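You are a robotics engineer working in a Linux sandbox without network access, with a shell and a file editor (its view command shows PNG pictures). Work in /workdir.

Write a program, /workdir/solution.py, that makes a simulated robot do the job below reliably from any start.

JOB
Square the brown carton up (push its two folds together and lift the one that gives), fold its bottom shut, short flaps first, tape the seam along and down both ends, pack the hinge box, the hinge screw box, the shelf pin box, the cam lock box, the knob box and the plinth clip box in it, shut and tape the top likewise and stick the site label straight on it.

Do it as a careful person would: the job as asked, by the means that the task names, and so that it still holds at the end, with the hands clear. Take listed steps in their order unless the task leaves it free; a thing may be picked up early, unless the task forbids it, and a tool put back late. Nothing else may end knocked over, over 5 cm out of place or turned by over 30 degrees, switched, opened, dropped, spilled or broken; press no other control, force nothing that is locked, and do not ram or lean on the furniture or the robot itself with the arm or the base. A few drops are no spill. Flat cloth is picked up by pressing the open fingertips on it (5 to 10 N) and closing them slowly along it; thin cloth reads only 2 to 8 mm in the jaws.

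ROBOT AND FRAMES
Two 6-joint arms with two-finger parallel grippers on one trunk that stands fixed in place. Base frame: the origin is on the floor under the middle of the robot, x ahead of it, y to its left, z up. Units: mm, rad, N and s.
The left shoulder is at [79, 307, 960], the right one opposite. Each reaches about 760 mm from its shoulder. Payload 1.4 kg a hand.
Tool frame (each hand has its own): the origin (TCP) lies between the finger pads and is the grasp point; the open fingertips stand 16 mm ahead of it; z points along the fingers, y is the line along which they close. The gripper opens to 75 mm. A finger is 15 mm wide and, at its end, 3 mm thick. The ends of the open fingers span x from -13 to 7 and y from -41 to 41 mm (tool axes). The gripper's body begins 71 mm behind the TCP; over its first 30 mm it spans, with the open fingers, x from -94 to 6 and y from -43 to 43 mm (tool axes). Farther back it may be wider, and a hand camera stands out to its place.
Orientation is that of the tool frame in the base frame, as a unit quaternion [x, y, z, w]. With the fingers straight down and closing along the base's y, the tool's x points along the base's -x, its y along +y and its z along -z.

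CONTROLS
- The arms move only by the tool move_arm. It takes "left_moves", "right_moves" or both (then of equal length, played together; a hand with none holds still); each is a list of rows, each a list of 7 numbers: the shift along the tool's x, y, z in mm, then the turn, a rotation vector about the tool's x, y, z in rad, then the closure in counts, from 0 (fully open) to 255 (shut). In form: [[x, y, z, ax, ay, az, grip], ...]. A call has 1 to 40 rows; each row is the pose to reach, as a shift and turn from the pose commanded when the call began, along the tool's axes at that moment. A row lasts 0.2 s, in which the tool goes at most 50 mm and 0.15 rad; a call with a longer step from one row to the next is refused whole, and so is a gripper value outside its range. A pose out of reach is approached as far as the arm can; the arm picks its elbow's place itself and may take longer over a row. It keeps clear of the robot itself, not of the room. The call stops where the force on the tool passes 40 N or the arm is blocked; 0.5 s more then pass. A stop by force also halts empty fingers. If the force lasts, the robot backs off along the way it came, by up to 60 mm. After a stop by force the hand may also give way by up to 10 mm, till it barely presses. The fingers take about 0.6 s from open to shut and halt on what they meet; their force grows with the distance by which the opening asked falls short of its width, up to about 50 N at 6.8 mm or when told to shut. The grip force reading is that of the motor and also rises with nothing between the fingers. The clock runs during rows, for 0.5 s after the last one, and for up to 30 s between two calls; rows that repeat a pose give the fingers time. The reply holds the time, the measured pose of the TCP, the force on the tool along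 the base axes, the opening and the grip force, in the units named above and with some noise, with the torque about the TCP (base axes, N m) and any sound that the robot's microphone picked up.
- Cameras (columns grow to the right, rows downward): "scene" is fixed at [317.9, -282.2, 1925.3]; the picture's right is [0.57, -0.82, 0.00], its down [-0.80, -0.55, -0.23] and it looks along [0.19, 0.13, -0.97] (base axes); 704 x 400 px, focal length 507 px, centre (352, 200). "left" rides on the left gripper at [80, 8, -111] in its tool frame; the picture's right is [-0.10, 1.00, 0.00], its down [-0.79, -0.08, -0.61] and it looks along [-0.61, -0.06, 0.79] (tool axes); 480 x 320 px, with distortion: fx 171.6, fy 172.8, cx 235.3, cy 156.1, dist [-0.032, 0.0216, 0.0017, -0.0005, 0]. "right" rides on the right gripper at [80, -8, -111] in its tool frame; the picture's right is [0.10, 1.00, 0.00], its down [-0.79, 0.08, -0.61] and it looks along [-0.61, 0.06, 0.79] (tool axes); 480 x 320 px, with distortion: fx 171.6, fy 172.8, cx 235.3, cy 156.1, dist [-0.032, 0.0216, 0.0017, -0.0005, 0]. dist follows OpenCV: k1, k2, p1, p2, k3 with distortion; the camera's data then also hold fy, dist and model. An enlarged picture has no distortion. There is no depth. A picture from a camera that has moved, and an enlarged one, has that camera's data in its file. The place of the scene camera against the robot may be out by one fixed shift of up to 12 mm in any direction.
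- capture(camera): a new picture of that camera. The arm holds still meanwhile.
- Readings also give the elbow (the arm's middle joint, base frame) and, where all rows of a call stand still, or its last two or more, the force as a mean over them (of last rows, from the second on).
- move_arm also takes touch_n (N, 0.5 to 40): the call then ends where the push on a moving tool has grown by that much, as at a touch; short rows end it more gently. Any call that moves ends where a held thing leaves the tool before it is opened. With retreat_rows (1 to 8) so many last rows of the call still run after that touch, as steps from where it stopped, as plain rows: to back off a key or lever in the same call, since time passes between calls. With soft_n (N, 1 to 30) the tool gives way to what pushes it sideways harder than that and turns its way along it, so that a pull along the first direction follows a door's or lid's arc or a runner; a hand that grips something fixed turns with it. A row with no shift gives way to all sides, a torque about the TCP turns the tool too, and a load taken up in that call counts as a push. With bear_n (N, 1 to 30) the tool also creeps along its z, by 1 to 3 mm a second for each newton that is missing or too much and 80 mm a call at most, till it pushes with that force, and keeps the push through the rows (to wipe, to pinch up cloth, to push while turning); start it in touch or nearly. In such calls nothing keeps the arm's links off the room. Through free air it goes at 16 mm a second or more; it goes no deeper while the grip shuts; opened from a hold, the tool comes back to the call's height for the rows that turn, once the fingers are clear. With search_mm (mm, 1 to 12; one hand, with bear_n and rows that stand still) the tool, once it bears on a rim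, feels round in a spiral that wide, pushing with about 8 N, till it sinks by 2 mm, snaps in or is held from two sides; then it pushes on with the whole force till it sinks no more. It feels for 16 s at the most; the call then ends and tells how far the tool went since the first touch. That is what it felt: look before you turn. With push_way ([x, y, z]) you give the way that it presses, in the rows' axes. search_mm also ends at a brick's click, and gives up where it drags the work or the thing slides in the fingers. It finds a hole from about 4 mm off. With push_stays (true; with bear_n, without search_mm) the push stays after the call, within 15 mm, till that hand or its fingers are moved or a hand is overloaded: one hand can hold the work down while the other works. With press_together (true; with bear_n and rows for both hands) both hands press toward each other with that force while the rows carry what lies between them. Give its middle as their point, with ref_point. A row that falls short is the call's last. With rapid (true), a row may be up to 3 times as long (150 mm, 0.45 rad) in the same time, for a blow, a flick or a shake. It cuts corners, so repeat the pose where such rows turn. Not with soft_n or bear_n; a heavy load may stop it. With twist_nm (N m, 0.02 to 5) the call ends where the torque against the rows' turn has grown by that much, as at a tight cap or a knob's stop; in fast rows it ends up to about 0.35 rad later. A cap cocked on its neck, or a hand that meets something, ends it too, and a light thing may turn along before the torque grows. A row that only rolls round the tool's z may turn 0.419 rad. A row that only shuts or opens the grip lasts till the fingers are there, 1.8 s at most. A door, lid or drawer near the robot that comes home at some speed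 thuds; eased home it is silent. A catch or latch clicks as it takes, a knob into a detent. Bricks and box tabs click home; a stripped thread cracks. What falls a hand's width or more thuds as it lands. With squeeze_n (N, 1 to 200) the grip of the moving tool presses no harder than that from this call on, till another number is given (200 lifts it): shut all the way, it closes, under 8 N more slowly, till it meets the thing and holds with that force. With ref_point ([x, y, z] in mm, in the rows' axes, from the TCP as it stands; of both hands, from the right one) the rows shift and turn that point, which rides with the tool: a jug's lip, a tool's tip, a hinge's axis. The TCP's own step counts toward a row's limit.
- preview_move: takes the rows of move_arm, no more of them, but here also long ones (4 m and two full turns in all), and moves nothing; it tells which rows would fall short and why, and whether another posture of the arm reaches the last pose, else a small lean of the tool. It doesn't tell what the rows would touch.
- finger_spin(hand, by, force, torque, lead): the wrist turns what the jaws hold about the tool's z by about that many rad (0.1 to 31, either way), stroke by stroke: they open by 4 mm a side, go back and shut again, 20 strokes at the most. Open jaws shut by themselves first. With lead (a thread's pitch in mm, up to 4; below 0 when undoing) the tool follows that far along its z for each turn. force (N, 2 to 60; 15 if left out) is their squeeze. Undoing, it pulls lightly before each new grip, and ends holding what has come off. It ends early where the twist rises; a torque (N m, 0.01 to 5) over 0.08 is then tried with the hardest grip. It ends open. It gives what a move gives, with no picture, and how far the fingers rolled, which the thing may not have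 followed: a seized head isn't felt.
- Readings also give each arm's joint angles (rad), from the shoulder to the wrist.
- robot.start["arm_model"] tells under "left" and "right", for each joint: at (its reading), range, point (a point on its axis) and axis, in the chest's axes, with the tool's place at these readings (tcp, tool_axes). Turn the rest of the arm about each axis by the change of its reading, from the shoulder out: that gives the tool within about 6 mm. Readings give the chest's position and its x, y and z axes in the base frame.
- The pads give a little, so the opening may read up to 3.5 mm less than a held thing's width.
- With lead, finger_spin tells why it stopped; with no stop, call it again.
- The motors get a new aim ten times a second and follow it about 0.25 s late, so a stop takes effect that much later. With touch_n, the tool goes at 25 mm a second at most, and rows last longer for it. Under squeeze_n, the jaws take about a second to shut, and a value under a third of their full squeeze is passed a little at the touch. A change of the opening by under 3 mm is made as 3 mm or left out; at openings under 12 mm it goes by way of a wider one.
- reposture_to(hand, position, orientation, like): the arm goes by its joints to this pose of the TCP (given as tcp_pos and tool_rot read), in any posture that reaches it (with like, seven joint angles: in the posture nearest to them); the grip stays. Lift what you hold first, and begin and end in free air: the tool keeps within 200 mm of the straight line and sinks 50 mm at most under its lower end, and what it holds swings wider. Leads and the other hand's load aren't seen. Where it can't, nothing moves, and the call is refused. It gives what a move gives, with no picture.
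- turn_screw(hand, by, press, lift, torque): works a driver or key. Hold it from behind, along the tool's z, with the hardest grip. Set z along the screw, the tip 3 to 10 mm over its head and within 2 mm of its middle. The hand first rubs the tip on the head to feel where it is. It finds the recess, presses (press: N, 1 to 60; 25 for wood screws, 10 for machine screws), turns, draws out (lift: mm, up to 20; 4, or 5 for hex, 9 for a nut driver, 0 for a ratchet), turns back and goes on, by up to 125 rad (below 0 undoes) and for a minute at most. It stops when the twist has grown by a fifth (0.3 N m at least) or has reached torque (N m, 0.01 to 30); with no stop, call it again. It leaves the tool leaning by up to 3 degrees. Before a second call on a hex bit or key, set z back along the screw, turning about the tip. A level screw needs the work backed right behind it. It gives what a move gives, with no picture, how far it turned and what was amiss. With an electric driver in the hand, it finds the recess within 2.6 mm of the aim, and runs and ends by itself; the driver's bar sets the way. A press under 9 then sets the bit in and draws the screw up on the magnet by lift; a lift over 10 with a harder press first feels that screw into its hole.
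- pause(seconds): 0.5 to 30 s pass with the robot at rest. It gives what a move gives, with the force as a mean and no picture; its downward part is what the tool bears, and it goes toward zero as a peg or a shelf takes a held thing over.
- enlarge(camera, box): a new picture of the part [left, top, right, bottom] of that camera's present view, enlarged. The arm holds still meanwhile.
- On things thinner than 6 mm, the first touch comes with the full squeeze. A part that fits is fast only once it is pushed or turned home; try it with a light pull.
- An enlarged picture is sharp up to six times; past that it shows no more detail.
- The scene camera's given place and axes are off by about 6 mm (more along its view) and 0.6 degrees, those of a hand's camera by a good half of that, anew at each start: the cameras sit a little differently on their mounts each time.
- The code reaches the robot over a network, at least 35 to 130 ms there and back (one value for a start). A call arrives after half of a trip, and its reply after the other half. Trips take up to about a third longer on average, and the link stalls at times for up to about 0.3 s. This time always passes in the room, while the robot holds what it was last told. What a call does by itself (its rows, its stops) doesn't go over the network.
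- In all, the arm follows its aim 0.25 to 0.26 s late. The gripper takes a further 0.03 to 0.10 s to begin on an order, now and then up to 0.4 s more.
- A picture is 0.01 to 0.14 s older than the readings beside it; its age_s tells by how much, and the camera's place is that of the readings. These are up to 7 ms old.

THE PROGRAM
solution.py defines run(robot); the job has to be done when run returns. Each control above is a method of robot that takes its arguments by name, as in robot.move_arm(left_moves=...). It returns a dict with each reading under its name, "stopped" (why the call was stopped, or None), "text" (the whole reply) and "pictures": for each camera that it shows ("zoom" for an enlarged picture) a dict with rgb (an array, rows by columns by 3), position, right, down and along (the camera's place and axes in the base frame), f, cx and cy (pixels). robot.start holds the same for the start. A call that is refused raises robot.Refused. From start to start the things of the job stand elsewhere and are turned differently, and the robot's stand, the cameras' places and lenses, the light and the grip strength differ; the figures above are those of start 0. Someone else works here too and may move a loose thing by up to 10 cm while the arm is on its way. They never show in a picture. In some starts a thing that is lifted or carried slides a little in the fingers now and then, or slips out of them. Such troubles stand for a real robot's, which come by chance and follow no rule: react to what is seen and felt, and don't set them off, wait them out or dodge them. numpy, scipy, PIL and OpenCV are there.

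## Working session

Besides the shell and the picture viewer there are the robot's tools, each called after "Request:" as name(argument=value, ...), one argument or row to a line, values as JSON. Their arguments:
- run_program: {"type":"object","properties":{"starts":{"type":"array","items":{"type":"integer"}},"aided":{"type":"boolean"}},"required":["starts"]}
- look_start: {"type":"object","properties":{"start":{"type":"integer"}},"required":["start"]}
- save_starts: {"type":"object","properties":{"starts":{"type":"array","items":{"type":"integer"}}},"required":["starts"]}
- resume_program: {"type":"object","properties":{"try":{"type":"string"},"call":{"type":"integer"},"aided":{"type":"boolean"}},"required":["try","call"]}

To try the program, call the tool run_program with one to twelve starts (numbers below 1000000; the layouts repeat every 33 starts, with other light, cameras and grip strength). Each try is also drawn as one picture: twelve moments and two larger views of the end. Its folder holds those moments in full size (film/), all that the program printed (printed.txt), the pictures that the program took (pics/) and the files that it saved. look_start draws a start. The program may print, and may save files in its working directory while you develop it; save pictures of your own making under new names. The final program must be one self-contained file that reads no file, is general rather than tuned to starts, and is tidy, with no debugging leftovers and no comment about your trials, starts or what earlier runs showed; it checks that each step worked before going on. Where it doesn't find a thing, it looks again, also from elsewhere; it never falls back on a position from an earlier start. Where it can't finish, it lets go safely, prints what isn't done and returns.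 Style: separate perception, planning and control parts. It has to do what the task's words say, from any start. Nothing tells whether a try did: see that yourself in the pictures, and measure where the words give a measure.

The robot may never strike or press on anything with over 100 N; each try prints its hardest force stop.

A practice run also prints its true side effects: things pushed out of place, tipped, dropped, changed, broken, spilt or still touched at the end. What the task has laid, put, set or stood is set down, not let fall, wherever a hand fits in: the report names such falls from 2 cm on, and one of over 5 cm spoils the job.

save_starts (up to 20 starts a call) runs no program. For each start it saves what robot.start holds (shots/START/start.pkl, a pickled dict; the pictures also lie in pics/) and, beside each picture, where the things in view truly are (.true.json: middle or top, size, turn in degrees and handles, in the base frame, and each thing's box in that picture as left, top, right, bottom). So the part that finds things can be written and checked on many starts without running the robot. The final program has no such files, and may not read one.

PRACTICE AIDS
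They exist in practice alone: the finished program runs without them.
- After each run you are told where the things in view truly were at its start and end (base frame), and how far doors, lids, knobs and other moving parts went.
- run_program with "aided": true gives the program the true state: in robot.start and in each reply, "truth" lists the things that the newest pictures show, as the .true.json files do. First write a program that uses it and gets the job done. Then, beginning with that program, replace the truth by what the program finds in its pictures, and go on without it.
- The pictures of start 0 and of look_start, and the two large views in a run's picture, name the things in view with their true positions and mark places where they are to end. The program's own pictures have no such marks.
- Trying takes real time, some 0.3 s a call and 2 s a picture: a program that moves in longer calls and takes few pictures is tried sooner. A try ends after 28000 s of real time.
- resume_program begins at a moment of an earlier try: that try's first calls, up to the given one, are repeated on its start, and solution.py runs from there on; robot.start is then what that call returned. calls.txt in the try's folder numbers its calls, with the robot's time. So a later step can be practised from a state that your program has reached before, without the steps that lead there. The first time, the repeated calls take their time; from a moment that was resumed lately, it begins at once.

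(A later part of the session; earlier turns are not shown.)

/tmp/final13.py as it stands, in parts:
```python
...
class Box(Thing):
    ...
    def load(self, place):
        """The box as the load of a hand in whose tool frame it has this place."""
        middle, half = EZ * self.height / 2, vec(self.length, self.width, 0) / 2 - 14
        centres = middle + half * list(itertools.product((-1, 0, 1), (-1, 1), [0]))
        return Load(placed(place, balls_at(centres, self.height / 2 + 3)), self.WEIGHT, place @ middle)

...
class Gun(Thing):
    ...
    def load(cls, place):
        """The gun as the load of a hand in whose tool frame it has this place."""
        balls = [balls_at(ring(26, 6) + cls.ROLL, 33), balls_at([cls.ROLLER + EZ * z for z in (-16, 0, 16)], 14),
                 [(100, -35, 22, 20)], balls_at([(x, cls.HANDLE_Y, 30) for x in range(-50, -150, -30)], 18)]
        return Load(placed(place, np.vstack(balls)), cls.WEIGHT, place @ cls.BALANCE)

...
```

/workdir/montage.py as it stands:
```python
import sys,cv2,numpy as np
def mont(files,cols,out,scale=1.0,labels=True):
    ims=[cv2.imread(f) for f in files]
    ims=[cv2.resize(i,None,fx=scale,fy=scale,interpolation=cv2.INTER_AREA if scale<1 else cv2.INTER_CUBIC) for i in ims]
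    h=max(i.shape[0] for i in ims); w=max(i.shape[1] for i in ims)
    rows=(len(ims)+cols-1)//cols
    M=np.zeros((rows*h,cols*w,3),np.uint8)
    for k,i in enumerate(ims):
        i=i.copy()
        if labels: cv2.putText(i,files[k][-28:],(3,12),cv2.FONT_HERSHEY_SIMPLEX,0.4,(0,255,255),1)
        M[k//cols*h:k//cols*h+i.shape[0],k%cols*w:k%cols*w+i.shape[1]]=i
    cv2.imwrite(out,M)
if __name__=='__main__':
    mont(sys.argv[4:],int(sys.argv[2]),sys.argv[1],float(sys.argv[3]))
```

```bash
cd /workdir; cat scenes.py | head -40; cat callpics.py | head -30; ls runs/145_start186/pics | grep -v json | tr '\n' ' ' | cut -c1-3000
```

```text
import sys,glob,json
from PIL import Image, ImageDraw
run,a,b=sys.argv[1],int(sys.argv[2]),int(sys.argv[3]); allcams=len(sys.argv)>4
L=[l.split() for l in open(f'/workdir/runs/{run}/calls.txt') if 'enlarge' in l]
pics=sorted(glob.glob(f'/workdir/runs/{run}/pics/*_zoom.png'),key=lambda f:int(f.split('/')[-1].split('_')[0]))
sel=[(l,f) for l,f in zip(L,pics) if a<=int(l[0])<=b and (allcams or json.load(open(f[:-4]+'.json'))['position'][2]>1500)]
W,H,C=300,175,6
m=Image.new('RGB',(W*C,H*((len(sel)+C-1)//C)))
for k,(l,f) in enumerate(sel):
    im=Image.open(f).convert('RGB'); im.thumbnail((W,H)); ImageDraw.Draw(im).text((2,2),' '.join(l[:3]),fill='yellow'); m.paste(im,((k%C)*W,(k//C)*H))
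m.save('/tmp/m.png'); print(len(sel))
import sys,glob,subprocess
run=sys.argv[1]; calls=list(map(int,sys.argv[2:]))
en=[int(l.split()[0]) for l in open(f'/workdir/runs/{run}/calls.txt') if 'enlarge' in l]
pics=sorted(glob.glob(f'/workdir/runs/{run}/pics/*_zoom.png'))
m=dict(zip(en,pics)); print(len(en),len(pics))
fs=[m[c] for c in calls if c in m]; print(fs)
subprocess.run(['python3','/workdir/montage.py','/tmp/m.png','3','0.8',*fs])
000_left.png 000_right.png 000_scene.png 006_zoom.png 007_zoom.png 008_zoom.png 009_zoom.png 014_zoom.png 018_zoom.png 023_zoom.png 026_zoom.png 030_zoom.png 033_zoom.png 037_zoom.png 041_zoom.png 046_zoom.png 049_zoom.png 053_zoom.png 057_zoom.png 060_zoom.png 065_zoom.png 069_zoom.png 072_zoom.png 079_zoom.png 080_zoom.png 081_zoom.png 082_zoom.png 097_zoom.png 098_zoom.png 099_zoom.png 102_zoom.png 103_zoom.png 104_zoom.png 105_zoom.png 124_zoom.png 125_zoom.png 126_zoom.png 128_zoom.png 129_zoom.png 130_zoom.png 131_zoom.png 139_zoom.png 140_zoom.png 141_zoom.png 143_zoom.png 151_zoom.png 155_zoom.png 156_zoom.png 157_zoom.png 170_zoom.png 171_zoom.png 172_zoom.png 173_zoom.png 174_zoom.png 175_zoom.png 181_zoom.png 182_zoom.png 183_zoom.png 187_zoom.png 188_zoom.png 189_zoom.png 195_zoom.png 196_zoom.png 197_zoom.png 205_zoom.png 206_zoom.png 207_zoom.png 211_zoom.png 212_zoom.png 218_zoom.png 219_zoom.png 220_zoom.png 225_zoom.png 226_zoom.png 227_zoom.png 228_zoom.png 229_zoom.png 230_zoom.png 236_zoom.png 237_zoom.png 240_zoom.png 242_zoom.png 243_zoom.png 246_zoom.png 255_zoom.png 272_zoom.png 295_zoom.png 296_zoom.png 297_zoom.png 298_zoom.png 299_zoom.png 300_zoom.png 301_zoom.png 306_zoom.png 311_zoom.png 312_zoom.png 313_zoom.png 314_zoom.png 319_zoom.png 320_zoom.png 326_zoom.png 327_zoom.png 328_zoom.png 332_zoom.png 333_zoom.png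 334_zoom.png 335_zoom.png 342_zoom.png 343_zoom.png 344_zoom.png 346_zoom.png 347_zoom.png 348_zoom.png 354_zoom.png 355_zoom.png 356_zoom.png 359_zoom.png 360_zoom.png 361_zoom.png 367_zoom.png 368_zoom.png 373_zoom.png 374_zoom.png 375_zoom.png 381_zoom.png 382_zoom.png 387_zoom.png 388_zoom.png 395_zoom.png 396_zoom.png 399_zoom.png 400_zoom.png 401_zoom.png 407_zoom.png 408_zoom.png 409_zoom.png 415_zoom.png 416_zoom.png 424_zoom.png 425_zoom.png 428_zoom.png 429_zoom.png 430_zoom.png 435_zoom.png 436_zoom.png 437_zoom.png 443_zoom.png 444_zoom.png 451_zoom.png 452_zoom.png 455_zoom.png 456_zoom.png 457_zoom.png 463_zoom.png 464_zoom.png 465_zoom.png 470_zoom.png 471_zoom.png 478_zoom.png 479_zoom.png 482_zoom.png 483_zoom.png 484_zoom.png 490_zoom.png 491_zoom.png 492_zoom.png 498_zoom.png 499_zoom.png 500_zoom.png 511_zoom.png 512_zoom.png 513_zoom.png 514_zoom.png 515_zoom.png 516_zoom.png 519_zoom.png 520_zoom.png 521_zoom.png 525_zoom.png 526_zoom.png 527_zoom.png 532_zoom.png 533_zoom.png 544_zoom.png 545_zoom.png 548_zoom.png 549_zoom.png 550_zoom.png 555_zoom.png 556_zoom.png 557_zoom.png 562_zoom.png 563_zoom.png 564_zoom.png 565_zoom.png 566_zoom.png 567_zoom.png 573_zoom.png 574_zoom.png 575_zoom.png 576_zoom.png 581_zoom.png 582_zoom.png 585_zoom.png 586_zoom.png 589_zoom.png 590_zoom.png 599_zoom.png 600_zoom.png 601_zoom.png 603_zoom.png 604_zoom.png 605_zoom.png 608_zoom.png 609_zoom.png 610_zoom.png 611_zoom.png 612_zoom.png 613_zoom.png 620_zoom.png 621_zoom.png 622_zoom.png 623_zoom.png 627_zoom.png 628_zoom.png 631_zoom.png 632_zoom.png 635_zoom.png 636_zoom.png 645_zoom.png 646_zoom
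```

```bash
cd /workdir/dev; cat z_job.py
```

```text
# ======================================================================================
# The job
# ======================================================================================

class Job:
    """Does the steps in their order, each until it has worked."""

    def __init__(self, robot):
        self.rig, self.world = Rig(robot), World()
        self.eyes = Lookout(self.rig, self.world)
        self.planner = Planner({side: hand.arm for side, hand in self.rig.hands.items()}, self.world)
        self.equip()  # dev
    def equip(self):  # dev
        self.squarer, self.turner, self.taper = Squarer(self), Turner(self), Taper(self)
        self.folder, self.packer, self.labeller = Folder(self), Packer(self), Labeller(self)

    def persist(self, step, look_again=None, attempts=4):
        """Do a step; after a trouble let go, look again and have another go."""
        hands = [hand for hand in self.rig.hands.values() if not hand.busy]
        for left in reversed(range(attempts)):
            try:
                return step()
            except Trouble as trouble:
                log('TROUBLE', self.rig.robot.n, trouble); peek()  # dev
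                Skill(self).recover(hands)
                if not left or any(hand.thing and not hand.holds(hand.thing) for hand in self.rig.hands.values()):
                    raise
                print(f"Trying again, since {trouble}.")
                if isinstance(trouble, Barred):
                    self.eyes.clear_away([hand for hand in hands if not hand.busy])
                if look_again:
                    look_again()

    def set_carton_right(self):
        self.folder.look_again()
        self.persist(self.turner.straighten, self.folder.look_again, 2)

    def seal(self):
        if not self.world.carton.sealed:
            self.turner.straighten()
            self.folder.crease_far_flap()
            self.folder.shut()
            self.taper.tape()

    def withdraw(self):
        self.eyes.clear_away(self.rig.hands.values())

    def steps(self):
        """For each step: what it is for, the step, how to look again after a trouble, and how often to try."""
        turner, folder, taper = self.turner, self.folder, self.taper
        carton, gun, label = (functools.partial(self.eyes.find, thing)
                              for thing in (self.world.carton, self.world.gun, self.world.label))

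        def closing(end):
            folds = folder.bend_short_flaps, folder.tuck_left_flap, folder.crease_far_flap
            return [(f"fold the {end}", turner.straighten, folder.look_again, 3),
                    *((f"fold the {end}", fold, self.set_carton_right, 5) for fold in folds),
                    (f"tape the {end}", self.seal, folder.look_again, 4)]

        return [("find the things", self.eyes.survey, None, 2),
                ("square the carton up", self.squarer.square, self.squarer.look_again, 7),
                ("stand the carton up", turner.stand_up, carton, 4),
                ("lay the tape gun ready", taper.park_gun, gun, 4),
                *closing("bottom"),
                ("lay the tape gun ready", taper.retrieve_gun, gun, 4),
                *(("turn the carton over", step, carton, 4)
                  for step in (turner.lay_down, turner.stand_up, turner.straighten)),
                ("pack the boxes", self.packer.pack, None, 1),
                *closing("top"),
                ("stick the label on", self.labeller.stick, label, 3),
                ("smooth the label down", self.labeller.smooth, carton, 3),
                ("put the tape gun back", taper.return_gun, gun, 4),
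                ("take the hands away", self.withdraw, None, 2)]

    def run(self):
        steps = self.steps()
        for done, (_, *step) in enumerate(steps):
            if not dev_step(self, done, step[0]): continue  # dev
            try:
                self.persist(*step)
            except Exception as trouble:
                log('GAVE UP', self.rig.robot.n, trouble if isinstance(trouble, Trouble) else traceback.format_exc())  # dev
                with contextlib.suppress(Trouble):
                    Skill(self).recover(self.rig.hands.values())
                    self.withdraw()
                undone = dict.fromkeys(purpose for purpose, *_ in steps[done:])
                print(f"Stopped, since {trouble}. Not done: {', '.join(undone)}.")
                return
        print("The carton is packed, taped and labelled.")


def run(robot):
    return begin(robot).run()  # dev
    Job(robot).run()
```

```bash
cd /workdir/dev; grep -n "^class \|^def \|    def " p_skills.py h_planner.py n_lookout.py m_rig.py g_moves.py | cut -c1-150
```

```text
p_skills.py:7:class Skill:
p_skills.py:10:    def __init__(self, job):
p_skills.py:14:    def approach(self, thing, *manoeuvres, among_boxes=False):
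p_skills.py:29:    def confirm(self, thing):
p_skills.py:37:    def line_up(self, manoeuvres, point):
p_skills.py:45:    def together(self, plans, speed, steps_of):
p_skills.py:48:    def slide(self, thing, *plans):
p_skills.py:56:    def look_at_carton(self, spread_doubt=1.0, flap_doubt=3.0, **expected):
p_skills.py:63:    def pinch(self, hand, step, way_back, squeeze=Grasp.squeeze):
p_skills.py:70:    def pick(self, thing, grasp, up):
p_skills.py:74:    def seize(self, thing, grasp):
p_skills.py:86:    def lift(self, thing, grasp, up):
p_skills.py:94:    def put(self, thing, grasp):
p_skills.py:103:    def bring(self, thing, grasp):
p_skills.py:107:    def recover(self, hands):
p_skills.py:119:    def put_back(self, hand, idle_hands):
p_skills.py:135:class Squarer(Skill):
p_skills.py:138:    def __init__(self, job):
p_skills.py:142:    def square(self):
p_skills.py:155:    def look_again(self):
p_skills.py:162:    def make_room(self):
p_skills.py:173:    def bend(self, anchor, fork, spreads, **state):
p_skills.py:178:    def pop(self, anchor, fork):
p_skills.py:197:    def span(self):
p_skills.py:200:    def meet_fold(self, fork):
p_skills.py:202:        def tip_after(*points):
p_skills.py:210:    def overbend(self, anchor, fork):
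p_skills.py:226:class Turner(Skill):
p_skills.py:229:    def stand_up(self):
p_skills.py:244:    def lay_down(self):
p_skills.py:258:    def expect(self, state):
p_skills.py:262:    def straighten(self):
p_skills.py:277:class Folder(Skill):
p_skills.py:282:    def look_again(self):
p_skills.py:293:    def tell_apart(self, cases, spread_doubt, flap_doubt):
p_skills.py:300:    def expect(self, flap, angle):
p_skills.py:303:    def check_bent(self, *flaps):
p_skills.py:307:    def is_bent(self, flap):
p_skills.py:310:    def plan(self, kind, flap, **given):
p_skills.py:313:    def bend_short_flaps(self):
p_skills.py:343:    def bend_right_flap(self, plan):
p_skills.py:352:    def check_depth(self, plan, height, way_back):
p_skills.py:358:    def bend(self, hand, path, speed, **pace):
p_skills.py:365:    def tuck_left_flap(self):
p_skills.py:374:    def tuck(self, straddle, flap):
p_skills.py:383:    def long_flap(self, kind, which):
p_skills.py:386:    def crease_far_flap(self):
p_skills.py:405:    def take_flap(self, flap):
p_skills.py:410:    def finish_crease(self, flap, angle):
p_skills.py:420:    def shut(self):
p_skills.py:435:    def clasp(self):
p_skills.py:451:    def hand_over(self, clasp, flap):
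p_skills.py:466:class Taper(Skill):
p_skills.py:471:    def lay_gun(self, goal):
p_skills.py:476:    def park_gun(self):
p_skills.py:484:    def retrieve_gun(self):
p_skills.py:489:    def return_gun(self):
p_skills.py:496:    def tape(self):
p_skills.py:517:    def take_gun(self):
p_skills.py:530:    def present_grasp(self, grasp):
p_skills.py:535:    def start_strip(self, hold):
p_skills.py:548:    def lead(self, stroke, rows, landing):
p_skills.py:559:    def roll(self, stroke, rows, force):
p_skills.py:577:class Packer(Skill):
p_skills.py:583:    def pack(self):
p_skills.py:590:    def look_again(self):
p_skills.py:604:    def has_moved(self):
p_skills.py:607:    def find_box(self):
p_skills.py:608:        def stir():
p_skills.py:614:    def topple(self):
p_skills.py:622:    def pack_next(self):
p_skills.py:638:    def nudge(self, plan):
p_skills.py:645:    def stow(self, grasp):
p_skills.py:664:    def note_blocked(self, stow):
p_skills.py:672:class Labeller(Skill):
p_skills.py:675:    def stick(self):
p_skills.py:690:    def slip(self, laying):
p_skills.py:703:    def smooth(self):
h_planner.py:7:def ease_of_all(*manoeuvres):
h_planner.py:11:class Planner:
h_planner.py:16:    def __init__(self, arms, world):
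h_planner.py:19:    def suit(self, manoeuvre, *touched, balls=None):
h_planner.py:22:    def supposing(self, **things):
h_planner.py:29:    def room_round(self, balls, *touched):
h_planner.py:33:    def places(self, xs, ys, yaws):
h_planner.py:36:    def squaring(self, *gone):
h_planner.py:42:        def after_shift(shift):
h_planner.py:50:        def suited(kind, shift, along):
h_planner.py:53:        def ease_of(option):
h_planner.py:63:    def making_room(self, good_enough):
h_planner.py:69:        def ease_of(place):
h_planner.py:88:    def sliding(self, goal, *gone):
h_planner.py:92:    def carrying_gun(self, goal):
h_planner.py:105:    def gun_aside(self, later):
h_planner.py:108:        def ease_of(place):
h_planner.py:118:    def holding_gun(self, place):
h_planner.py:121:    def taping(self, grasp):
h_planner.py:124:    def steadying(self, stroke, *touched):
h_planner.py:127:    def gun_parking(self):
h_planner.py:136:        def ease_of(place, manoeuvres=(self.holding_gun, self.carrying_gun)):
h_planner.py:142:        def off_course(place):
h_planner.py:153:    def gun_return(self):
h_planner.py:160:    def handling(self, place, shut):
h_planner.py:174:    def work_place(self, shut, *gone):
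h_planner.py:181:        def ease_of(place):
h_planner.py:191:    def standing_up(self, carton):
h_planner.py:198:    def dragging(self):
h_planner.py:211:    def laying_down(self):
h_planner.py:217:        def suited(goal, side):
h_planner.py:220:        def ease_of(goal):
h_planner.py:232:    def taking_box(self, box, sides=("right",), kind=BoxGrasp, **given):
h_planner.py:234:        def merit(grasp):
h_planner.py:242:    def fetching(self, box, kind=BoxGrasp):
h_planner.py:250:        def laying(goal):
h_planner.py:253:        def ease_of(goal):
h_planner.py:264:    def nudging(self, box):
h_planner.py:269:        def suited(course, distance):
h_planner.py:288:    def sweeping(self, box):
h_planner.py:290:        def rated(side, course):
h_planner.py:299:    def next_box(self):
h_planner.py:301:        def promise(plan):
h_planner.py:315:    def slot(self, box):
h_planner.py:334:    def stowing(self, grasp):
h_planner.py:338:    def labelling(self):
h_planner.py:344:        def suited(side, twist, roll, way):
h_planner.py:356:    def dabbing(self):
n_lookout.py:11:class Lookout:
n_lookout.py:24:    def __init__(self, rig, world):
n_lookout.py:29:    def whole(self, camera):
n_lookout.py:35:    def view(self, camera, points=None):
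n_lookout.py:53:    def region(self, centre, half, height):
n_lookout.py:56:    def step_aside(self, hand):
n_lookout.py:59:    def clear_away(self, hands):
n_lookout.py:68:    def shows(self, camera, point):
n_lookout.py:72:    def views_of(self, thing, corners, reach):
n_lookout.py:81:    def screened(self, view, point):
n_lookout.py:87:    def find(self, thing):
n_lookout.py:108:    def match(self, thing, reach, turns):
n_lookout.py:121:    def look_from_elsewhere(self, point, distance):
n_lookout.py:129:    def glimpse(self, thing):
n_lookout.py:136:    def see_short_flaps(self):
n_lookout.py:143:    def long_flap_stands(self):
n_lookout.py:149:    def gun_in_hand(self, place):
n_lookout.py:155:    def watch(self, hand, point, taken=np.zeros((0, 4)), **given):
n_lookout.py:166:    def give_way(self, hand, point, taken):
n_lookout.py:171:    def boxes_moved(self):
n_lookout.py:180:    def searches(self):
n_lookout.py:190:    def survey(self):
n_lookout.py:204:    def tour(self, hand):
n_lookout.py:217:    def make_out(self, views):
m_rig.py:11:class Hand:
m_rig.py:14:    def __init__(self, side):
m_rig.py:20:    def set_free(self):
m_rig.py:23:    def take(self, thing, grasp):
m_rig.py:26:    def lose_aim(self, read):
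m_rig.py:29:    def holds(self, thing):
m_rig.py:32:    def notice_loss(self, height):
m_rig.py:38:    def place_of_load(self, height):
m_rig.py:44:    def at(self):
m_rig.py:47:    def push(self, part=TIP):
m_rig.py:51:    def shape(self):
m_rig.py:55:    def balls(self):
m_rig.py:59:class Rig:
m_rig.py:64:    def __init__(self, robot):
m_rig.py:72:    def note(self, reply):
m_rig.py:80:    def move(self, speed=200.0, spin=0.6, settle=0, left=None, right=None, **options):
m_rig.py:98:    def _waypoints(hand, path):
m_rig.py:108:    def _rows(self, paths, speed, spin):
m_rig.py:125:    def _shortened(rows):
m_rig.py:136:    def _rows_in_one_call(hand, rows):
m_rig.py:142:    def _play(self, rows, options):
m_rig.py:169:    def _press_on(self, resting):
m_rig.py:178:    def _closure(opening):
m_rig.py:181:    def travel(self, hand, step, blocks, speed=220.0):
m_rig.py:192:    def stop_pushing(self, hands):
m_rig.py:197:    def let_go(self, hand):
m_rig.py:206:    def get_in_step(self, hand):
g_moves.py:7:def sin(degrees):
g_moves.py:11:def cos(degrees):
g_moves.py:15:def tilted(point, axis, degrees):
g_moves.py:19:class Manoeuvre:
g_moves.py:24:    def __init__(self, frame, **given):
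g_moves.py:28:    def varied(self, **changes):
g_moves.py:31:    def step(self, pose, opening, force=NO_FORCE, part=TIP):
g_moves.py:34:    def load(self):
g_moves.py:37:    def outline(self):
g_moves.py:41:    def reaches(self):
g_moves.py:45:    def aptness(self):
g_moves.py:49:    def balls(self, arm):
g_moves.py:55:    def suited(self, arms, obstacles):
g_moves.py:59:        def variant(ranks):
g_moves.py:62:        def ease_of(ranks):
g_moves.py:73:class Glance(Manoeuvre):
g_moves.py:79:    def outline(self):
g_moves.py:85:class Slide(Manoeuvre):
g_moves.py:90:    def spot(self, sign):
g_moves.py:93:    def at(self, share, up, down=0.0, drag=0.0):
g_moves.py:100:    def aptness(self):
g_moves.py:104:    def outline(self):
g_moves.py:108:class Nudge(Slide):
g_moves.py:113:    def spot(self, sign):
g_moves.py:118:class Anchor(Manoeuvre):
g_moves.py:123:    def at(self, out, up, push=0.0, down=0.0, shifted=0.0, clear=0.0):
g_moves.py:129:    def landing(self):
g_moves.py:132:    def shifting(self):
g_moves.py:136:    def leaving(self):
g_moves.py:139:    def outline(self):
g_moves.py:142:    def reaches(self):
g_moves.py:146:class Fork(Manoeuvre):
g_moves.py:155:    def force(spread):
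g_moves.py:160:    def at(self, y, z, push=0.0, lift=0.0):
g_moves.py:164:    def on(self, spread, effort=1.0, shifted=0.0, off=0.0, down=0.0):
g_moves.py:169:    def seated(self, tool, spread):
g_moves.py:174:    def entry(self):
g_moves.py:179:    def outline(self):
g_moves.py:184:class StandUp(Manoeuvre):
g_moves.py:192:    def at(self, share, tilt, pitch, opening, slack=0.0, up=0.0, back=0.0):
g_moves.py:197:    def entry(self):
g_moves.py:200:    def raised(self):
g_moves.py:204:    def hooking(self):
g_moves.py:208:    def pinch(self):
g_moves.py:211:    def carrying(self):
g_moves.py:215:    def tipping(self):
g_moves.py:219:    def leaving(self):
g_moves.py:222:    def outline(self):
g_moves.py:225:    def balls(self, arm):
g_moves.py:231:class Drag(Manoeuvre):
g_moves.py:239:    def at(self, share, back, opening):
g_moves.py:243:    def outline(self):
g_moves.py:247:class EndDrag(Drag):
g_moves.py:253:class RightFlap(Manoeuvre):
g_moves.py:259:    def on(self, angle, lean, opening, reach=REACH, off=2.0, force=NO_FORCE):
g_moves.py:265:    def entry(self):
g_moves.py:270:    def pinch(self):
g_moves.py:273:    def bending(self):
g_moves.py:277:    def pushing(self):
g_moves.py:283:    def leaving(self):
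g_moves.py:286:    def outline(self):
g_moves.py:290:class LeftFlap(Manoeuvre):
g_moves.py:296:    def at(self, inward, up, push=0.0, down=0.0):
g_moves.py:300:    def folding(self):
g_moves.py:304:    def backing(self):
g_moves.py:307:    def rising(self):
g_moves.py:310:    def leaving(self):
g_moves.py:313:    def outline(self):
g_moves.py:317:class Straddle(Manoeuvre):
g_moves.py:329:    def at(self, inward, up, opening, down=0.0, push=0.0):
g_moves.py:334:    def entry(self):
g_moves.py:337:    def bracing(self, push=0.0):
g_moves.py:341:    def leaving(self):
g_moves.py:344:    def outline(self):
g_moves.py:348:class HoldDown(Manoeuvre):
g_moves.py:353:    def at(self, up, down=0.0):
g_moves.py:357:    def outline(self):
g_moves.py:361:class FarFlap(Manoeuvre):
g_moves.py:367:    def at(self, angle, opening=SHUT, down=0.0, out=0.0):
g_moves.py:371:    def bending(self, start, end):
g_moves.py:374:    def outline(self):
g_moves.py:379:class NearFlap(FarFlap):
g_moves.py:386:class Clasp(Manoeuvre):
g_moves.py:392:    def at(self, up, force=0.0, opening=OPEN):
g_moves.py:396:    def outline(self):
g_moves.py:400:class Press(Manoeuvre):
g_moves.py:405:    def at(self, up, force=0.0):
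g_moves.py:408:    def outline(self):
g_moves.py:412:class Steady(Manoeuvre):
g_moves.py:418:    def at(self, up, force=0.0):
g_moves.py:422:    def entry(self):
g_moves.py:427:    def outline(self):
g_moves.py:430:    def reaches(self):
g_moves.py:434:class Stroke(Manoeuvre):
g_moves.py:448:    def load(self):
g_moves.py:451:    def at(self, y, z, slope, force=NO_FORCE, trim=NO_FORCE):
g_moves.py:455:    def roller(self, tool):
g_moves.py:458:    def outline(self):
g_moves.py:464:class LayDown(Manoeuvre):
g_moves.py:473:    def at(self, share, tilt, height=None, off=0.0, push=0.0, lift=0.0):
g_moves.py:480:    def lifting(self, push):
g_moves.py:483:    def lowering(self, push):
g_moves.py:486:    def outline(self):
g_moves.py:491:class Grasp(Manoeuvre):
g_moves.py:496:    def grasp(self):
g_moves.py:500:    def at(self, up, opening):
g_moves.py:503:    def outline(self):
g_moves.py:507:class GunCarry(Grasp):
g_moves.py:514:    def opening(self):
g_moves.py:517:    def grasp(self):
g_moves.py:521:    def laying(self):
g_moves.py:524:    def outline(self):
g_moves.py:528:class GunTurn(GunCarry):
g_moves.py:533:    def grasp(self):
g_moves.py:537:class GunHold(Grasp):
g_moves.py:542:    def grasp(self):
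g_moves.py:546:class BoxGrasp(Grasp):
g_moves.py:553:    def opening(self):
g_moves.py:556:    def grasp(self):
g_moves.py:561:class LeaningGrasp(BoxGrasp):
g_moves.py:567:class Sweep(Manoeuvre):
g_moves.py:572:    def at(self, along, up):
g_moves.py:575:    def outline(self):
g_moves.py:579:class Stow(Manoeuvre):
g_moves.py:587:    def at(self, up, opening):
g_moves.py:593:    def above(self, opening):
g_moves.py:597:    def outline(self):
g_moves.py:601:class LabelGrasp(Grasp):
g_moves.py:607:    def pinching(self, shift):
g_moves.py:611:    def grasp(self):
g_moves.py:614:    def at(self, up, opening, back=0.0):
g_moves.py:617:    def outline(self):
g_moves.py:621:class LabelLaying(LabelGrasp):
g_moves.py:626:    def reach(self, slope, up=0.0):
g_moves.py:631:    def hover(self):
g_moves.py:634:    def lowering(self):
g_moves.py:638:    def leaving(self):
g_moves.py:642:    def outline(self):
g_moves.py:646:class Dab(Manoeuvre):
g_moves.py:651:    def at(self, across, along, up, force=0.0):
g_moves.py:654:    def dabs(self):
g_moves.py:659:    def outline(self):
```

```bash
cd /workdir/dev; sed -n 1,134p p_skills.py; sed -n 466,576p p_skills.py
```

```text
# ======================================================================================
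# Control: the steps of the job
# ======================================================================================

class Skill:
    """What all steps of the job have in common."""

    def __init__(self, job):
        self.job, self.rig, self.world, self.eyes, self.planner = job, job.rig, job.world, job.eyes, job.planner
        self.carton, self.gun, self.left, self.right = job.world.carton, job.world.gun, job.rig.left, job.rig.right

    def approach(self, thing, *manoeuvres, among_boxes=False):
        """Go to where the manoeuvres begin, look at the thing once more and shift them to match."""
        before, middle = thing.place, thing.corners().mean(0)
        log('plan', *map(dm, manoeuvres))  # dev
        if ease_of_all(*manoeuvres) < 0:
            raise Trouble(f"the hands have no room to work on the {thing.name}")
        self.line_up(manoeuvres, middle)
        stood = [hand.aim for hand in self.rig.hands.values()]
        self.confirm(thing)
        if among_boxes and self.eyes.boxes_moved():
            raise Trouble("a box is not where it was")
        if stood != [hand.aim for hand in self.rig.hands.values()]:
            self.line_up(manoeuvres, middle)
        return [each.varied(frame=thing.place @ before.inv() @ each.frame) for each in manoeuvres]

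    def confirm(self, thing):
        """Locate a thing once more; it should be about where it was."""
        before = thing.place
        self.eyes.find(thing)
        shift, angle = before.gap(thing.place)
        if shift > 12 or angle > 6 * DEG:
            raise Trouble(f"the {thing.name} is not where it was")

    def line_up(self, manoeuvres, point):
        """Take the hands to where the manoeuvres begin; an idle hand gives way and watches a point."""
        first, second = (self.rig.hands[side] for side in (manoeuvres[0].side, other(manoeuvres[0].side)))
        if not second.busy:
            self.eyes.give_way(second, point, manoeuvres[0].balls(first.arm))
        for manoeuvre in manoeuvres:
            self.rig.travel(self.rig.hands[manoeuvre.side], manoeuvre.outline()[0], self.world.blocks())

    def together(self, plans, speed, steps_of):
        self.rig.move(speed, settle=2, **{plan.side: steps_of(plan) for plan in plans})

    def slide(self, thing, *plans):
        """Press fingertips on a thing and draw it over the table."""
        plans = self.approach(thing, *plans)
        self.together(plans, 60, lambda plan: [plan.at(0, 0), plan.at(0, 0, 6)])
        self.together(plans, 60, lambda plan: [plan.at(0, 0, 6, 1.7), plan.at(1, 0, 6, 2.3)])
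        thing.place = plans[0].goal @ plans[0].frame.inv() @ thing.place
        self.together(plans, 60, lambda plan: [plan.at(1, 0, 6), plan.at(1, 0), plan.at(1, 50)])

    def look_at_carton(self, spread_doubt=1.0, flap_doubt=3.0, **expected):
        """Locate the carton, whose spread and flaps may differ by so many degrees from what is expected."""
        vars(self.carton).update(expected, doubt=np.append(spread_doubt, np.broadcast_to(flap_doubt, 4)) * DEG)
        self.eyes.find(self.carton)
        self.carton.doubt = np.minimum(self.carton.doubt, 3 * DEG)
        carton_truth()  # dev

    def pinch(self, hand, step, way_back, squeeze=Grasp.squeeze):
        """Shut the fingers on a flap; a stiff one that is bent forces a light grip open."""
        self.rig.move(20, settle=4, squeeze_n=squeeze, **{hand.side: step})
        if not 1.5 < hand.gap < 7:
            self.rig.move(100, **{hand.side: [40.0, 40.0, *way_back]})
            raise Trouble("the fingers missed the flap")

    def pick(self, thing, grasp, up):
        """Take hold of a thing and lift it; returns the grasp as it was made."""
        return self.lift(thing, self.seize(thing, grasp), up)

    def seize(self, thing, grasp):
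        grasp, = self.approach(thing, grasp)
        hand = self.rig.hands[grasp.side]
        self.rig.move(60, settle=1, **{hand.side: grasp.at(0, grasp.opening)})
        self.rig.move(15, settle=4, squeeze_n=grasp.squeeze, **{hand.side: grasp.at(0, SHUT)})
        if not hand.holds(thing):
            self.rig.move(**{hand.side: [grasp.opening] * 3 + grasp.outline()[:1]})
            raise Trouble(f"the fingers did not close on the {thing.name} as they should")
        thing.taken_from, thing.loose = thing.home, False
        hand.take(thing, grasp)
        return grasp

    def lift(self, thing, grasp, up):
        hand = self.rig.hands[grasp.side]
        self.rig.move(70, **{hand.side: grasp.at(up, SHUT)})
        st('lifted', [hand.side])  # dev
        if not hand.holds(thing):
            raise Trouble(f"the {thing.name} slipped out of the fingers")
        return grasp

    def put(self, thing, grasp):
        """From above the grasp's frame: set the thing down there, rise and see that it lies there."""
        hand = self.rig.hands[grasp.side]
        self.rig.move(70, settle=2, **{hand.side: grasp.at(-1, SHUT)})
        hand.set_free()
        thing.loose, thing.place = True, grasp.frame
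        self.rig.move(**{hand.side: [grasp.at(0, SHUT), *[grasp.opening] * 3, grasp.outline()[0]]})
        self.eyes.find(thing)

    def bring(self, thing, grasp):
        self.rig.travel(self.rig.hands[grasp.side], grasp.at(grasp.rise, SHUT), self.world.blocks())
        self.put(thing, grasp)

    def recover(self, hands):
        """After a trouble: stop pushing, back off, and put what is still held back where it was taken."""
        for hand in hands:
            hand.notice_loss(self.world.height)
        self.rig.stop_pushing(hands)
        empty = [hand for hand in hands if not hand.thing]
        for hand in empty:
            self.rig.let_go(hand)
        for hand in hands:
            if hand.thing:
                self.put_back(hand, empty)

    def put_back(self, hand, idle_hands):
        """Put what a hand holds where it was taken, or else lower it till it rests on something."""
        for _ in range(2):
            with contextlib.suppress(Trouble):
                self.bring(hand.thing, hand.grasp)
            hand.notice_loss(self.world.height)
            if not hand.thing:
                return
            self.eyes.clear_away(idle_hands)
        with contextlib.suppress(Trouble):
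            drop = hand.at.p[2] - self.world.height - 25
            self.rig.move(25, touch_n=12, **{hand.side: hand.at.moved(-EZ * drop)})
        hand.thing.fell(hand.place_of_load(self.world.height))
        self.rig.let_go(hand)


class Taper(Skill):
    """Handles the tape gun."""

    seen_in_hand = None

    def lay_gun(self, goal):
        carry = self.pick(self.gun, self.planner.carrying_gun(goal), 18).laying()
        self.rig.move(80, right=carry.at(18, SHUT))
        self.put(self.gun, carry)

    def park_gun(self):
        for _ in range(3):
            if place := self.planner.gun_parking():
                self.lay_gun(place)
            if not place or self.planner.holding_gun(self.gun.place).ease > 0.3:
                break
        self.gun.fallen = False

    def retrieve_gun(self):
        if self.gun.fallen:
            self.eyes.find(self.gun)
            self.park_gun()

    def return_gun(self):
        self.retrieve_gun()
        self.lay_gun(self.planner.gun_return())
        shift, angle = self.gun.place.gap(self.gun.home)
        if shift > 43 or angle > 26 * DEG:
            raise Trouble("the tape gun does not lie as it was found")

    def tape(self):
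        hold = self.job.persist(self.take_gun, functools.partial(self.eyes.find, self.gun))
        stroke, steady = self.start_strip(hold)
        stroke = self.lead(stroke, Stroke.FIRST_CORNER, Stroke.FIRST_HALF[0])
        stroke, first_laid = self.roll(stroke, Stroke.FIRST_HALF, -EZ * Stroke.TOP_PUSH)
        self.carton.taped |= self.rig.heard.count("rip") >= 3
        if not self.carton.taped:
            raise Trouble("the tape did not stick to the flaps")
        self.rig.move(120, settle=1, left=steady.entry())
        stroke, second_laid = self.roll(stroke, Stroke.SECOND_HALF, -EZ * Stroke.TOP_PUSH)
        stroke = self.lead(stroke, Stroke.LAST_CORNER, Stroke.SINKING[0])
        stroke, end_laid = self.roll(stroke, Stroke.SINKING, -EY * Stroke.WALL_PUSH)
        self.rig.move(60, right=[stroke.at(*row) for row in Stroke.CUTTING])
        self.carton.sealed = first_laid and second_laid and end_laid
        self.rig.move(100, right=[stroke.at(*row) for row in Stroke.LEAVING])
        self.rig.move(120, left=[steady.at(0), steady.at(60)])
        self.left.busy = False
        self.bring(self.gun, hold)
        if not self.carton.sealed:
            raise Trouble("the strip of tape has a gap")

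    def take_gun(self):
        """Bring the gun to the carton, which is located before the two arms hide it."""
        self.retrieve_gun()
        if self.planner.holding_gun(self.gun.place).ease < 0.3:
            self.park_gun()
        hold = self.seize(self.gun, self.planner.holding_gun(self.gun.place))
        self.seen_in_hand = self.eyes.gun_in_hand(hold.grasp().inv())
        self.lift(self.gun, hold, hold.rise)
        self.confirm(self.carton)
        carton_truth()  # dev
        self.line_up([self.planner.taping(hold.grasp())], self.carton.top().p)
        return hold

    def present_grasp(self, grasp):
        """The grasp, changed by as much as the gun has slid in the fingers since it was last seen."""
        before, self.seen_in_hand = self.seen_in_hand, self.eyes.gun_in_hand(self.seen_in_hand)
        return grasp @ before @ self.seen_in_hand.inv()

    def start_strip(self, hold):
        """Tape the right wall; returns the stroke and the way to steady the carton for its second half."""
        stroke = self.planner.taping(self.present_grasp(hold.grasp()))
        steady = self.planner.steadying(stroke, self.carton)
        log('plan', dm(stroke), dm(steady))  # dev
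        if min(stroke.ease, steady.ease + 0.5) < 0:
            raise Trouble("the hands have no room to run the tape")
        self.rig.move(60, right=[stroke.outline()[0], stroke.at(*Stroke.RISING[0])])
        stroke, laid = self.roll(stroke, Stroke.RISING, EY * Stroke.WALL_PUSH)
        if not laid:
            raise Trouble("the tape did not stick")
        return stroke, steady

    def lead(self, stroke, rows, landing):
        """Take the roller round a corner; returns the stroke suited to where the gun and the carton then are."""
        self.rig.move(60, settle=1, right=[self.right.at, *(stroke.at(*row) for row in rows)])
        stroke = stroke.varied(grasp=self.present_grasp(stroke.grasp))
        _, yielded, higher = self.carton.top().inv() @ stroke.frame.p
        if abs(yielded) > 8:
            self.look_at_carton()
            stroke = stroke.varied(frame=self.carton.top().moved(EZ * higher))
        self.rig.move(60, right=[stroke.at(*rows[-1]), stroke.at(*landing)])
        return stroke

    def roll(self, stroke, rows, force):
        """Roll along a face, trimming the aim of the soft arm.

        Returns the stroke shifted to where the face was felt, and whether tape was heard to run out unbroken.
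        """
        way, trim = force / np.linalg.norm(force), np.zeros(3)
        self.rig.heard.clear()
        for row in rows:
            self.rig.move(60, right=stroke.at(*row, force, trim))
            error = stroke.roller(self.right.at) - (0, *row[:2])
            log('   roller', row, 'arms', round(Obstacles(STAND[:1], self.left.balls()).gaps(self.right.balls()[:-14]).min()), round(Obstacles(STAND[:1], self.left.balls()).gaps(self.right.balls()[-14:]).min()), I(error), 'trim', I(trim), 'push', stroke.frame.R.T @ self.right.push(stroke.grasp.inv() @ Gun.ROLLER))  # dev
            if np.abs(error).max() > 24:
                raise Trouble("the gun's roller has lost its way")
            stroke = stroke.varied(frame=stroke.frame.stepped(way * np.clip(error @ way, -8, 4)))
            trim = trim - 0.5 * (error - way * (error @ way))
        return stroke, "rip" in self.rig.heard and "snap" not in self.rig.heard
```

```bash
cd /workdir/dev; sed -n 1,35p h_planner.py; sed -n 86,190p h_planner.py; sed -n 19,116p g_moves.py; sed -n 491,545p g_moves.py
```

```text
# ======================================================================================
# Planning: where to do what
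# ======================================================================================

def ease_of_all(*manoeuvres):
    return min(manoeuvre.ease for manoeuvre in manoeuvres)


class Planner:
    """Suits the manoeuvres to the world and picks the places for them."""

    GOOD = 0.45

    def __init__(self, arms, world):
        self.arms, self.world, self.rated = arms, world, {}

    def suit(self, manoeuvre, *touched, balls=None):
        return manoeuvre.suited(self.arms, Obstacles(self.world.blocks(*touched), balls))

    def supposing(self, **things):
        """A planner for the world as it would be with these things changed."""
        planner = copy.copy(self)
        planner.world = copy.copy(self.world)
        vars(planner.world).update(things)
        return planner

    def room_round(self, balls, *touched):
        """The least distance of some balls from what stands on the table."""
        return Obstacles(self.world.blocks(*touched)[1:]).gaps(balls).min()

    def places(self, xs, ys, yaws):
        return [Pose.flat(x, y, self.world.height, yaw) for x, y, yaw in itertools.product(xs, ys, yaws)]

        return self.gun_aside(later) if blocked else None, None if place is carton.place else place

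    def sliding(self, goal, *gone):
        carton = self.world.carton
        return [self.suit(Slide(carton.place, goal=goal, side=side), carton, *gone) for side in SIDES]

    def carrying_gun(self, goal):
        """The manoeuvre that lays the gun down at a goal; its ease takes in the room that the gun has there."""
        gun = self.world.gun
        balls = gun.load(goal).balls
        room = min(self.room_round(balls, gun) / 15, (balls[:, 0].min() - self.world.edge + 25) / 20)
        if room < 0:
            return GunCarry(gun.place, ease=room - 1)
        if gun.place not in self.rated:
            self.rated[gun.place] = self.suit(GunCarry(gun.place), gun).ease
        kind = GunCarry if self.rated[gun.place] > 0.05 or abs(gun.place.yaw) < 40 * DEG else GunTurn
        carry = self.suit(kind(gun.place, goal=goal), gun)
        return carry.varied(ease=min(room, carry.ease))

    def gun_aside(self, later):
        gun = self.world.gun

        def ease_of(place):
            moved = gun.supposed(place=place)
            found = min(self.carrying_gun(place).ease, later.room_round(gun.load(place).balls, gun) / 15)
            found = found if found < 0 else min(found, later.supposing(gun=moved).squaring()[2])
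            return min(self.GOOD, found) / self.GOOD

        x, y, _ = gun.place.p
        places = self.places(x + vec(0, -50, 40, -100), y - vec(30, 60, 90, 120), vec(15, 0, -15) * DEG)
        return choose(places, ease_of, lambda place: np.dot(gun.place.gap(place), (1 / 500, 0.2)))[0]

    def holding_gun(self, place):
        return self.suit(GunHold(place), self.world.gun)

    def taping(self, grasp):
        return self.suit(Stroke(self.world.carton.top(), grasp=grasp), self.world.carton)

    def steadying(self, stroke, *touched):
        return self.suit(Steady(stroke.frame), *touched, balls=stroke.balls(self.arms["right"]) + (0, 0, 0, 10))

    def gun_parking(self):
        """Where to lay the gun so that it can be taken for taping and is out of the carton's way.

        If it can't be brought there in one go, a place on the way; None if it is as well off where it is.
        """
        world = self.world
        at_work = [world.carton.standing(self.work_place(shut, world.gun), shut) for shut in (False, True)]
        carton = Obstacles([block for each in (world.carton, *at_work) for block in each.blocks()])

        def ease_of(place, manoeuvres=(self.holding_gun, self.carrying_gun)):
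            found = min(1, (carton.gaps(world.gun.load(place).balls).min() - 30) / 30)
            for manoeuvre in manoeuvres:
                found = found - 1 if found < 0 else min(found, manoeuvre(place).ease)
            return found

        def off_course(place):
            return math.dist(place.p[:2], (410, -550)) / 400

        yaws = vec(35, 45, 55, 65) * DEG
        best, found = choose(self.places(range(380, 501, 30), range(-505, -641, -15), yaws), ease_of, off_course)
        if found < 0:
            yaws = world.gun.place.yaw + vec(0, -25, 25, -50, 50) * DEG
            best, found = choose(self.places((400, 440, 480), (-560, -600, -640), yaws),
                                 lambda place: ease_of(place, [self.carrying_gun]), off_course)
        return best if found > max(0, ease_of(world.gun.place, [self.holding_gun]) + 0.2) else None

    def gun_return(self):
        """Where to put the gun back: as it was found, or as near to that as the hand has room for."""
        home = self.world.gun.home
        places = self.places(*home.p[:2, None] + vec(0, -13, 13, -25, 25), home.yaw + vec(0, 11, -11, -21) * DEG)
        return choose(places, lambda place: min(1, self.carrying_gun(place).ease / self.GOOD),
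                      lambda place: np.dot(home.gap(place), (0.01, 1)))[0]

    def handling(self, place, shut):
        """How easily the arms do their most awkward work on a carton that stands at this place."""
        key, world = (*place.p, place.yaw, shut), self.world
        if key not in self.rated:
            carton, movable = Carton().standing(place, shut), (world.carton, world.gun, *world.boxes)
            stroke = Stroke(carton.top(), grasp=GunHold(None, pitch=105).grasp())
            grasp = BoxGrasp(None, box=world.boxes[0], pitch=84, lean=0, twist=0).grasp()
            awkward = [NearFlap(carton.crease(Carton.NEAR), start=0), FarFlap(carton.crease(Carton.FAR), start=0),
                       RightFlap(carton.crease(Carton.RIGHT), start=0), stroke,
                       *[Stow(place, slot=Pose.flat(30, 0, 7, -math.pi / 2), grasp=grasp)] * shut]
            found = min(self.suit(manoeuvre, *movable).ease for manoeuvre in awkward)
            self.rated[key] = found if found < 0 else min(found, self.steadying(stroke, *movable).ease)
        return self.rated[key]

    def work_place(self, shut, *gone):
        """Where to stand the carton: well within reach and clear of everything, in the end also of the gun's home."""
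        world = self.world
        standing = world.carton.standing(Pose(), shut).balls()
        obstacles = Obstacles(world.blocks(world.carton, *gone)[1:])
        gun_at_home = Obstacles(world.gun.supposed(place=world.gun.home).blocks())

        def ease_of(place):
            balls = placed(place, standing)
            found = min(obstacles.gaps(balls).min() / 30, gun_at_home.gaps(balls).min() / 20 if shut else 1,
                        (place.p[0] - world.edge - 90) / 20)
            return found - 2 if found < 0.2 else min(found, self.handling(place, shut))

        places = self.places(range(425, 501, 15), range(-330, -224, 15), vec(21, 24, 27) * DEG)
        best = Pose.flat(455, -285, world.height, 24 * DEG)
        return choose(places, ease_of, lambda place: np.dot(best.gap(place), (1 / 200, 1)))[0]

class Manoeuvre:
    """The steps of one hand in a frame. Its choices, each listed best first, are made to suit the room."""

    side, choices = "right", {}

    def __init__(self, frame, **given):
        self.frame, self.ease = frame, 0.0
        vars(self).update(given)

    def varied(self, **changes):
        return type(self)(**{**vars(self), **changes})

    def step(self, pose, opening, force=NO_FORCE, part=TIP):
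        return Step(self.frame @ pose, opening, self.frame.R @ force, part)

    def load(self):
        return Load()

    def outline(self):
        """Enough of its steps to judge the room that it needs; the first is where it begins."""
        raise NotImplementedError

    def reaches(self):
        """More steps that have to be within reach."""
        return []

    def aptness(self):
        """Below 1 if its choices don't go well together, below 0 if they can't work."""
        return 1.0

    def balls(self, arm):
        """Balls that cover the arm all through its outline."""
        load = self.load().balls
        return np.vstack([arm_balls(arm, arm.joints(step.pose), np.vstack([hand_balls(step.opening), load]))
                          for step in self.outline()])

    def suited(self, arms, obstacles):
        """The same manoeuvre with its open choices made and its ease rated."""
        free = {name: values for name, values in self.choices.items() if name not in vars(self)}

        def variant(ranks):
            return self.varied(**{name: free[name][rank] for name, rank in zip(free, ranks)})

        def ease_of(ranks):
            trial = variant(ranks)
            arm = arms[trial.side]
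            return min(ease(arm, trial.outline(), obstacles, trial.load()), trial.aptness(),
                       *(arm.room(step.pose) / (12 * DEG) for step in trial.reaches()))

        options = itertools.product(*(range(len(values)) for values in free.values()))
        best, found = choose(options, ease_of, lambda ranks: 0.06 * sum(ranks))
        return variant(best).varied(ease=found)


class Glance(Manoeuvre):
    """A hand's camera looks at the origin of the frame from that hand's side of the table."""

    choices = dict(distance=(400, 480, 320, 560), slope=(40, 28, 52, 18), bearing=(65, 45, 85, 25, 105),
                   roll=(90, 0, 180))

    def outline(self):
        bearing = -self.bearing if self.side == "left" else self.bearing
        camera = facing((0, 0, 0), bearing, self.slope, self.roll).stepped((0, 0, -self.distance))
        return [self.step(camera @ self.camera.inv(), OPEN)]


class Slide(Manoeuvre):
    """A fingertip on the flat carton that takes it to a goal, together with one of the other hand."""

    choices = dict(pitch=(80, 70, 60, 52), lean=(10, 20), along=(0, -40, -80), heading=(0, -30, -60))

    def spot(self, sign):
        return vec(self.along, 160 * sign, 10)

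    def at(self, share, up, down=0.0, drag=0.0):
        sign = 1 if self.side == "left" else -1
        frame = self.frame.toward(self.goal, share)
        pose = facing(self.spot(sign) + EZ * up, self.heading, self.pitch, 0, -self.lean * sign, TIP_CORNER)
        way = self.goal @ pose.p - self.frame @ pose.p
        return Step(frame @ pose, SHUT, way * drag / (1 + np.linalg.norm(way)) - EZ * down, TIP_CORNER)

    def aptness(self):
        """The fingertip only grips while the fingers point down by more than 45 degrees."""
        return (math.asin(-self.at(0, 0).pose.R[2, 2]) / DEG - 45) / 5

    def outline(self):
        return [self.at(0, 50), self.at(0, 0, 6), self.at(0.5, 0), self.at(1, 0, 6), self.at(1, 50)]


class Nudge(Slide):
    """One fingertip alone does the same with a box, from behind its middle so that it doesn't tip."""

    choices, trust = dict(pitch=(80, 65, 50), lean=(0, 25, -25), heading=(0, -35, 35, -70, 70)), 0.3

    def spot(self, sign):
        way = self.frame.inv() @ self.goal.p
        return EZ * self.box.height - 6 * way / np.linalg.norm(way)

class Grasp(Manoeuvre):
    """Takes a thing from its place, which is the frame, or sets it down there."""

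    rise, squeeze = 70.0, 200.0

    def grasp(self):
        """The tool's pose in the frame of the thing's place."""
        raise NotImplementedError

    def at(self, up, opening):
        return Step((self.frame @ self.grasp()).moved(EZ * up), opening)

    def outline(self):
        return [self.at(up, self.opening) for up in (self.rise, 0)]


class GunCarry(Grasp):
    """By the handle from behind, to lay the gun down at a goal; if need be twisted, so that the gun turns to fit."""

    choices = dict(pitch=(75, 65, 55, 48, 42), twist=(0, -8, -16, -24, -32, -40, -52, 25, 50))
    rise, goal = 55.0, None

    @property
    def opening(self):
        return min(OPEN, 55 + abs(self.twist) / 2)

    def grasp(self):
        along = np.interp(self.pitch, (55, 75), (-54, -62))
        return facing((along, Gun.HANDLE_Y, Gun.MIDDLE_HEIGHT), self.twist, self.pitch)

    def laying(self):
        return self.varied(frame=self.goal, twist=0)

    def outline(self):
        return Grasp.outline(self) + (Grasp.outline(self.laying()) if self.goal else [])


class GunTurn(GunCarry):
    """The same from over the roll, for a gun whose handle points away from the robot."""

    choices = dict(pitch=(85, 75, 65, 55, 47), along=(-85, -115), twist=(0, 16, 32, -16, 52, -40))

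    def grasp(self):
        return facing((self.along, Gun.HANDLE_Y, Gun.MIDDLE_HEIGHT), 180 + self.twist, self.pitch)


class GunHold(Grasp):
    """By the handle with the hand turned round, as taping needs it."""

    choices, opening = dict(pitch=(105, 112)), 55.0

    def grasp(self):
        return facing((-45, Gun.HANDLE_Y, Gun.MIDDLE_HEIGHT), 180, self.pitch)
```

```bash
cd /workdir; python3 scenes.py 145_start186 160 340
```

```text
Traceback (most recent call last):
AttributeError: '_idat' object has no attribute 'fileno'

During handling of the above exception, another exception occurred:

Traceback (most recent call last):
  File "/workdir/scenes.py", line 11, in <module>
    m.save('/tmp/m.png'); print(len(sel))
    ~~~~~~^^^^^^^^^^^^^^
ValueError: cannot write empty image
```

```bash
cd /workdir/runs/145_start186; head -12 calls.txt; wc -l calls.txt; grep -c enlarge calls.txt; ls pics/*_zoom.png | wc -l; cat pics/006_zoom.json; ls pics | tail -5; cat printed.txt | head -5
```

```text
1 3.6 s move_arm
2 4.3 s reposture_to
3 7.3 s move_arm
4 8.1 s reposture_to
5 8.1 s enlarge
6 8.2 s enlarge
7 8.3 s enlarge
8 8.3 s enlarge
9 12.3 s move_arm
10 15.5 s move_arm
11 16.6 s pause
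12 16.6 s enlarge
686 calls.txt
270
270
{"position": [368.9, -904.5, 1469.0], "right": [0.9762, -0.2167, 0.0], "down": [-0.1406, -0.6335, -0.7609], "along": [0.1649, 0.7428, -0.6489], "f": 448.2, "cx": 352.0, "cy": 200.0, "age_s": 0.088}724_zoom.png
727_zoom.json
727_zoom.png
728_zoom.json
728_zoom.png
Trying again, since the carton did not open.
Trying again, since stopped in row 16 (right hand): the held thing left the tool; the commanded pose is now the measured one.
Trying again, since the hands have no room to work on the tape gun.
Trying again, since the hands have no room to work on the tape gun.
Trying again, since the hands have no room to work on the tape gun.
```

```bash
cd /workdir; python3 - <<'E'
s=open('scenes.py').read()
s=s.replace("json.load(open(f[:-4]+'.json'))['position'][2]>1500","json.load(open(f[:-4]+'.json'))['position']==json.load(open(f'/workdir/runs/{run}/pics/000_scene.json'))['position']")
open('scenes.py','w').write(s)
E
python3 scenes.py 145_start186 160 340; cp /tmp/m.png /tmp/m1.png;  python3 scenes.py 145_start186 555 686 all
```

```text
22
60
```

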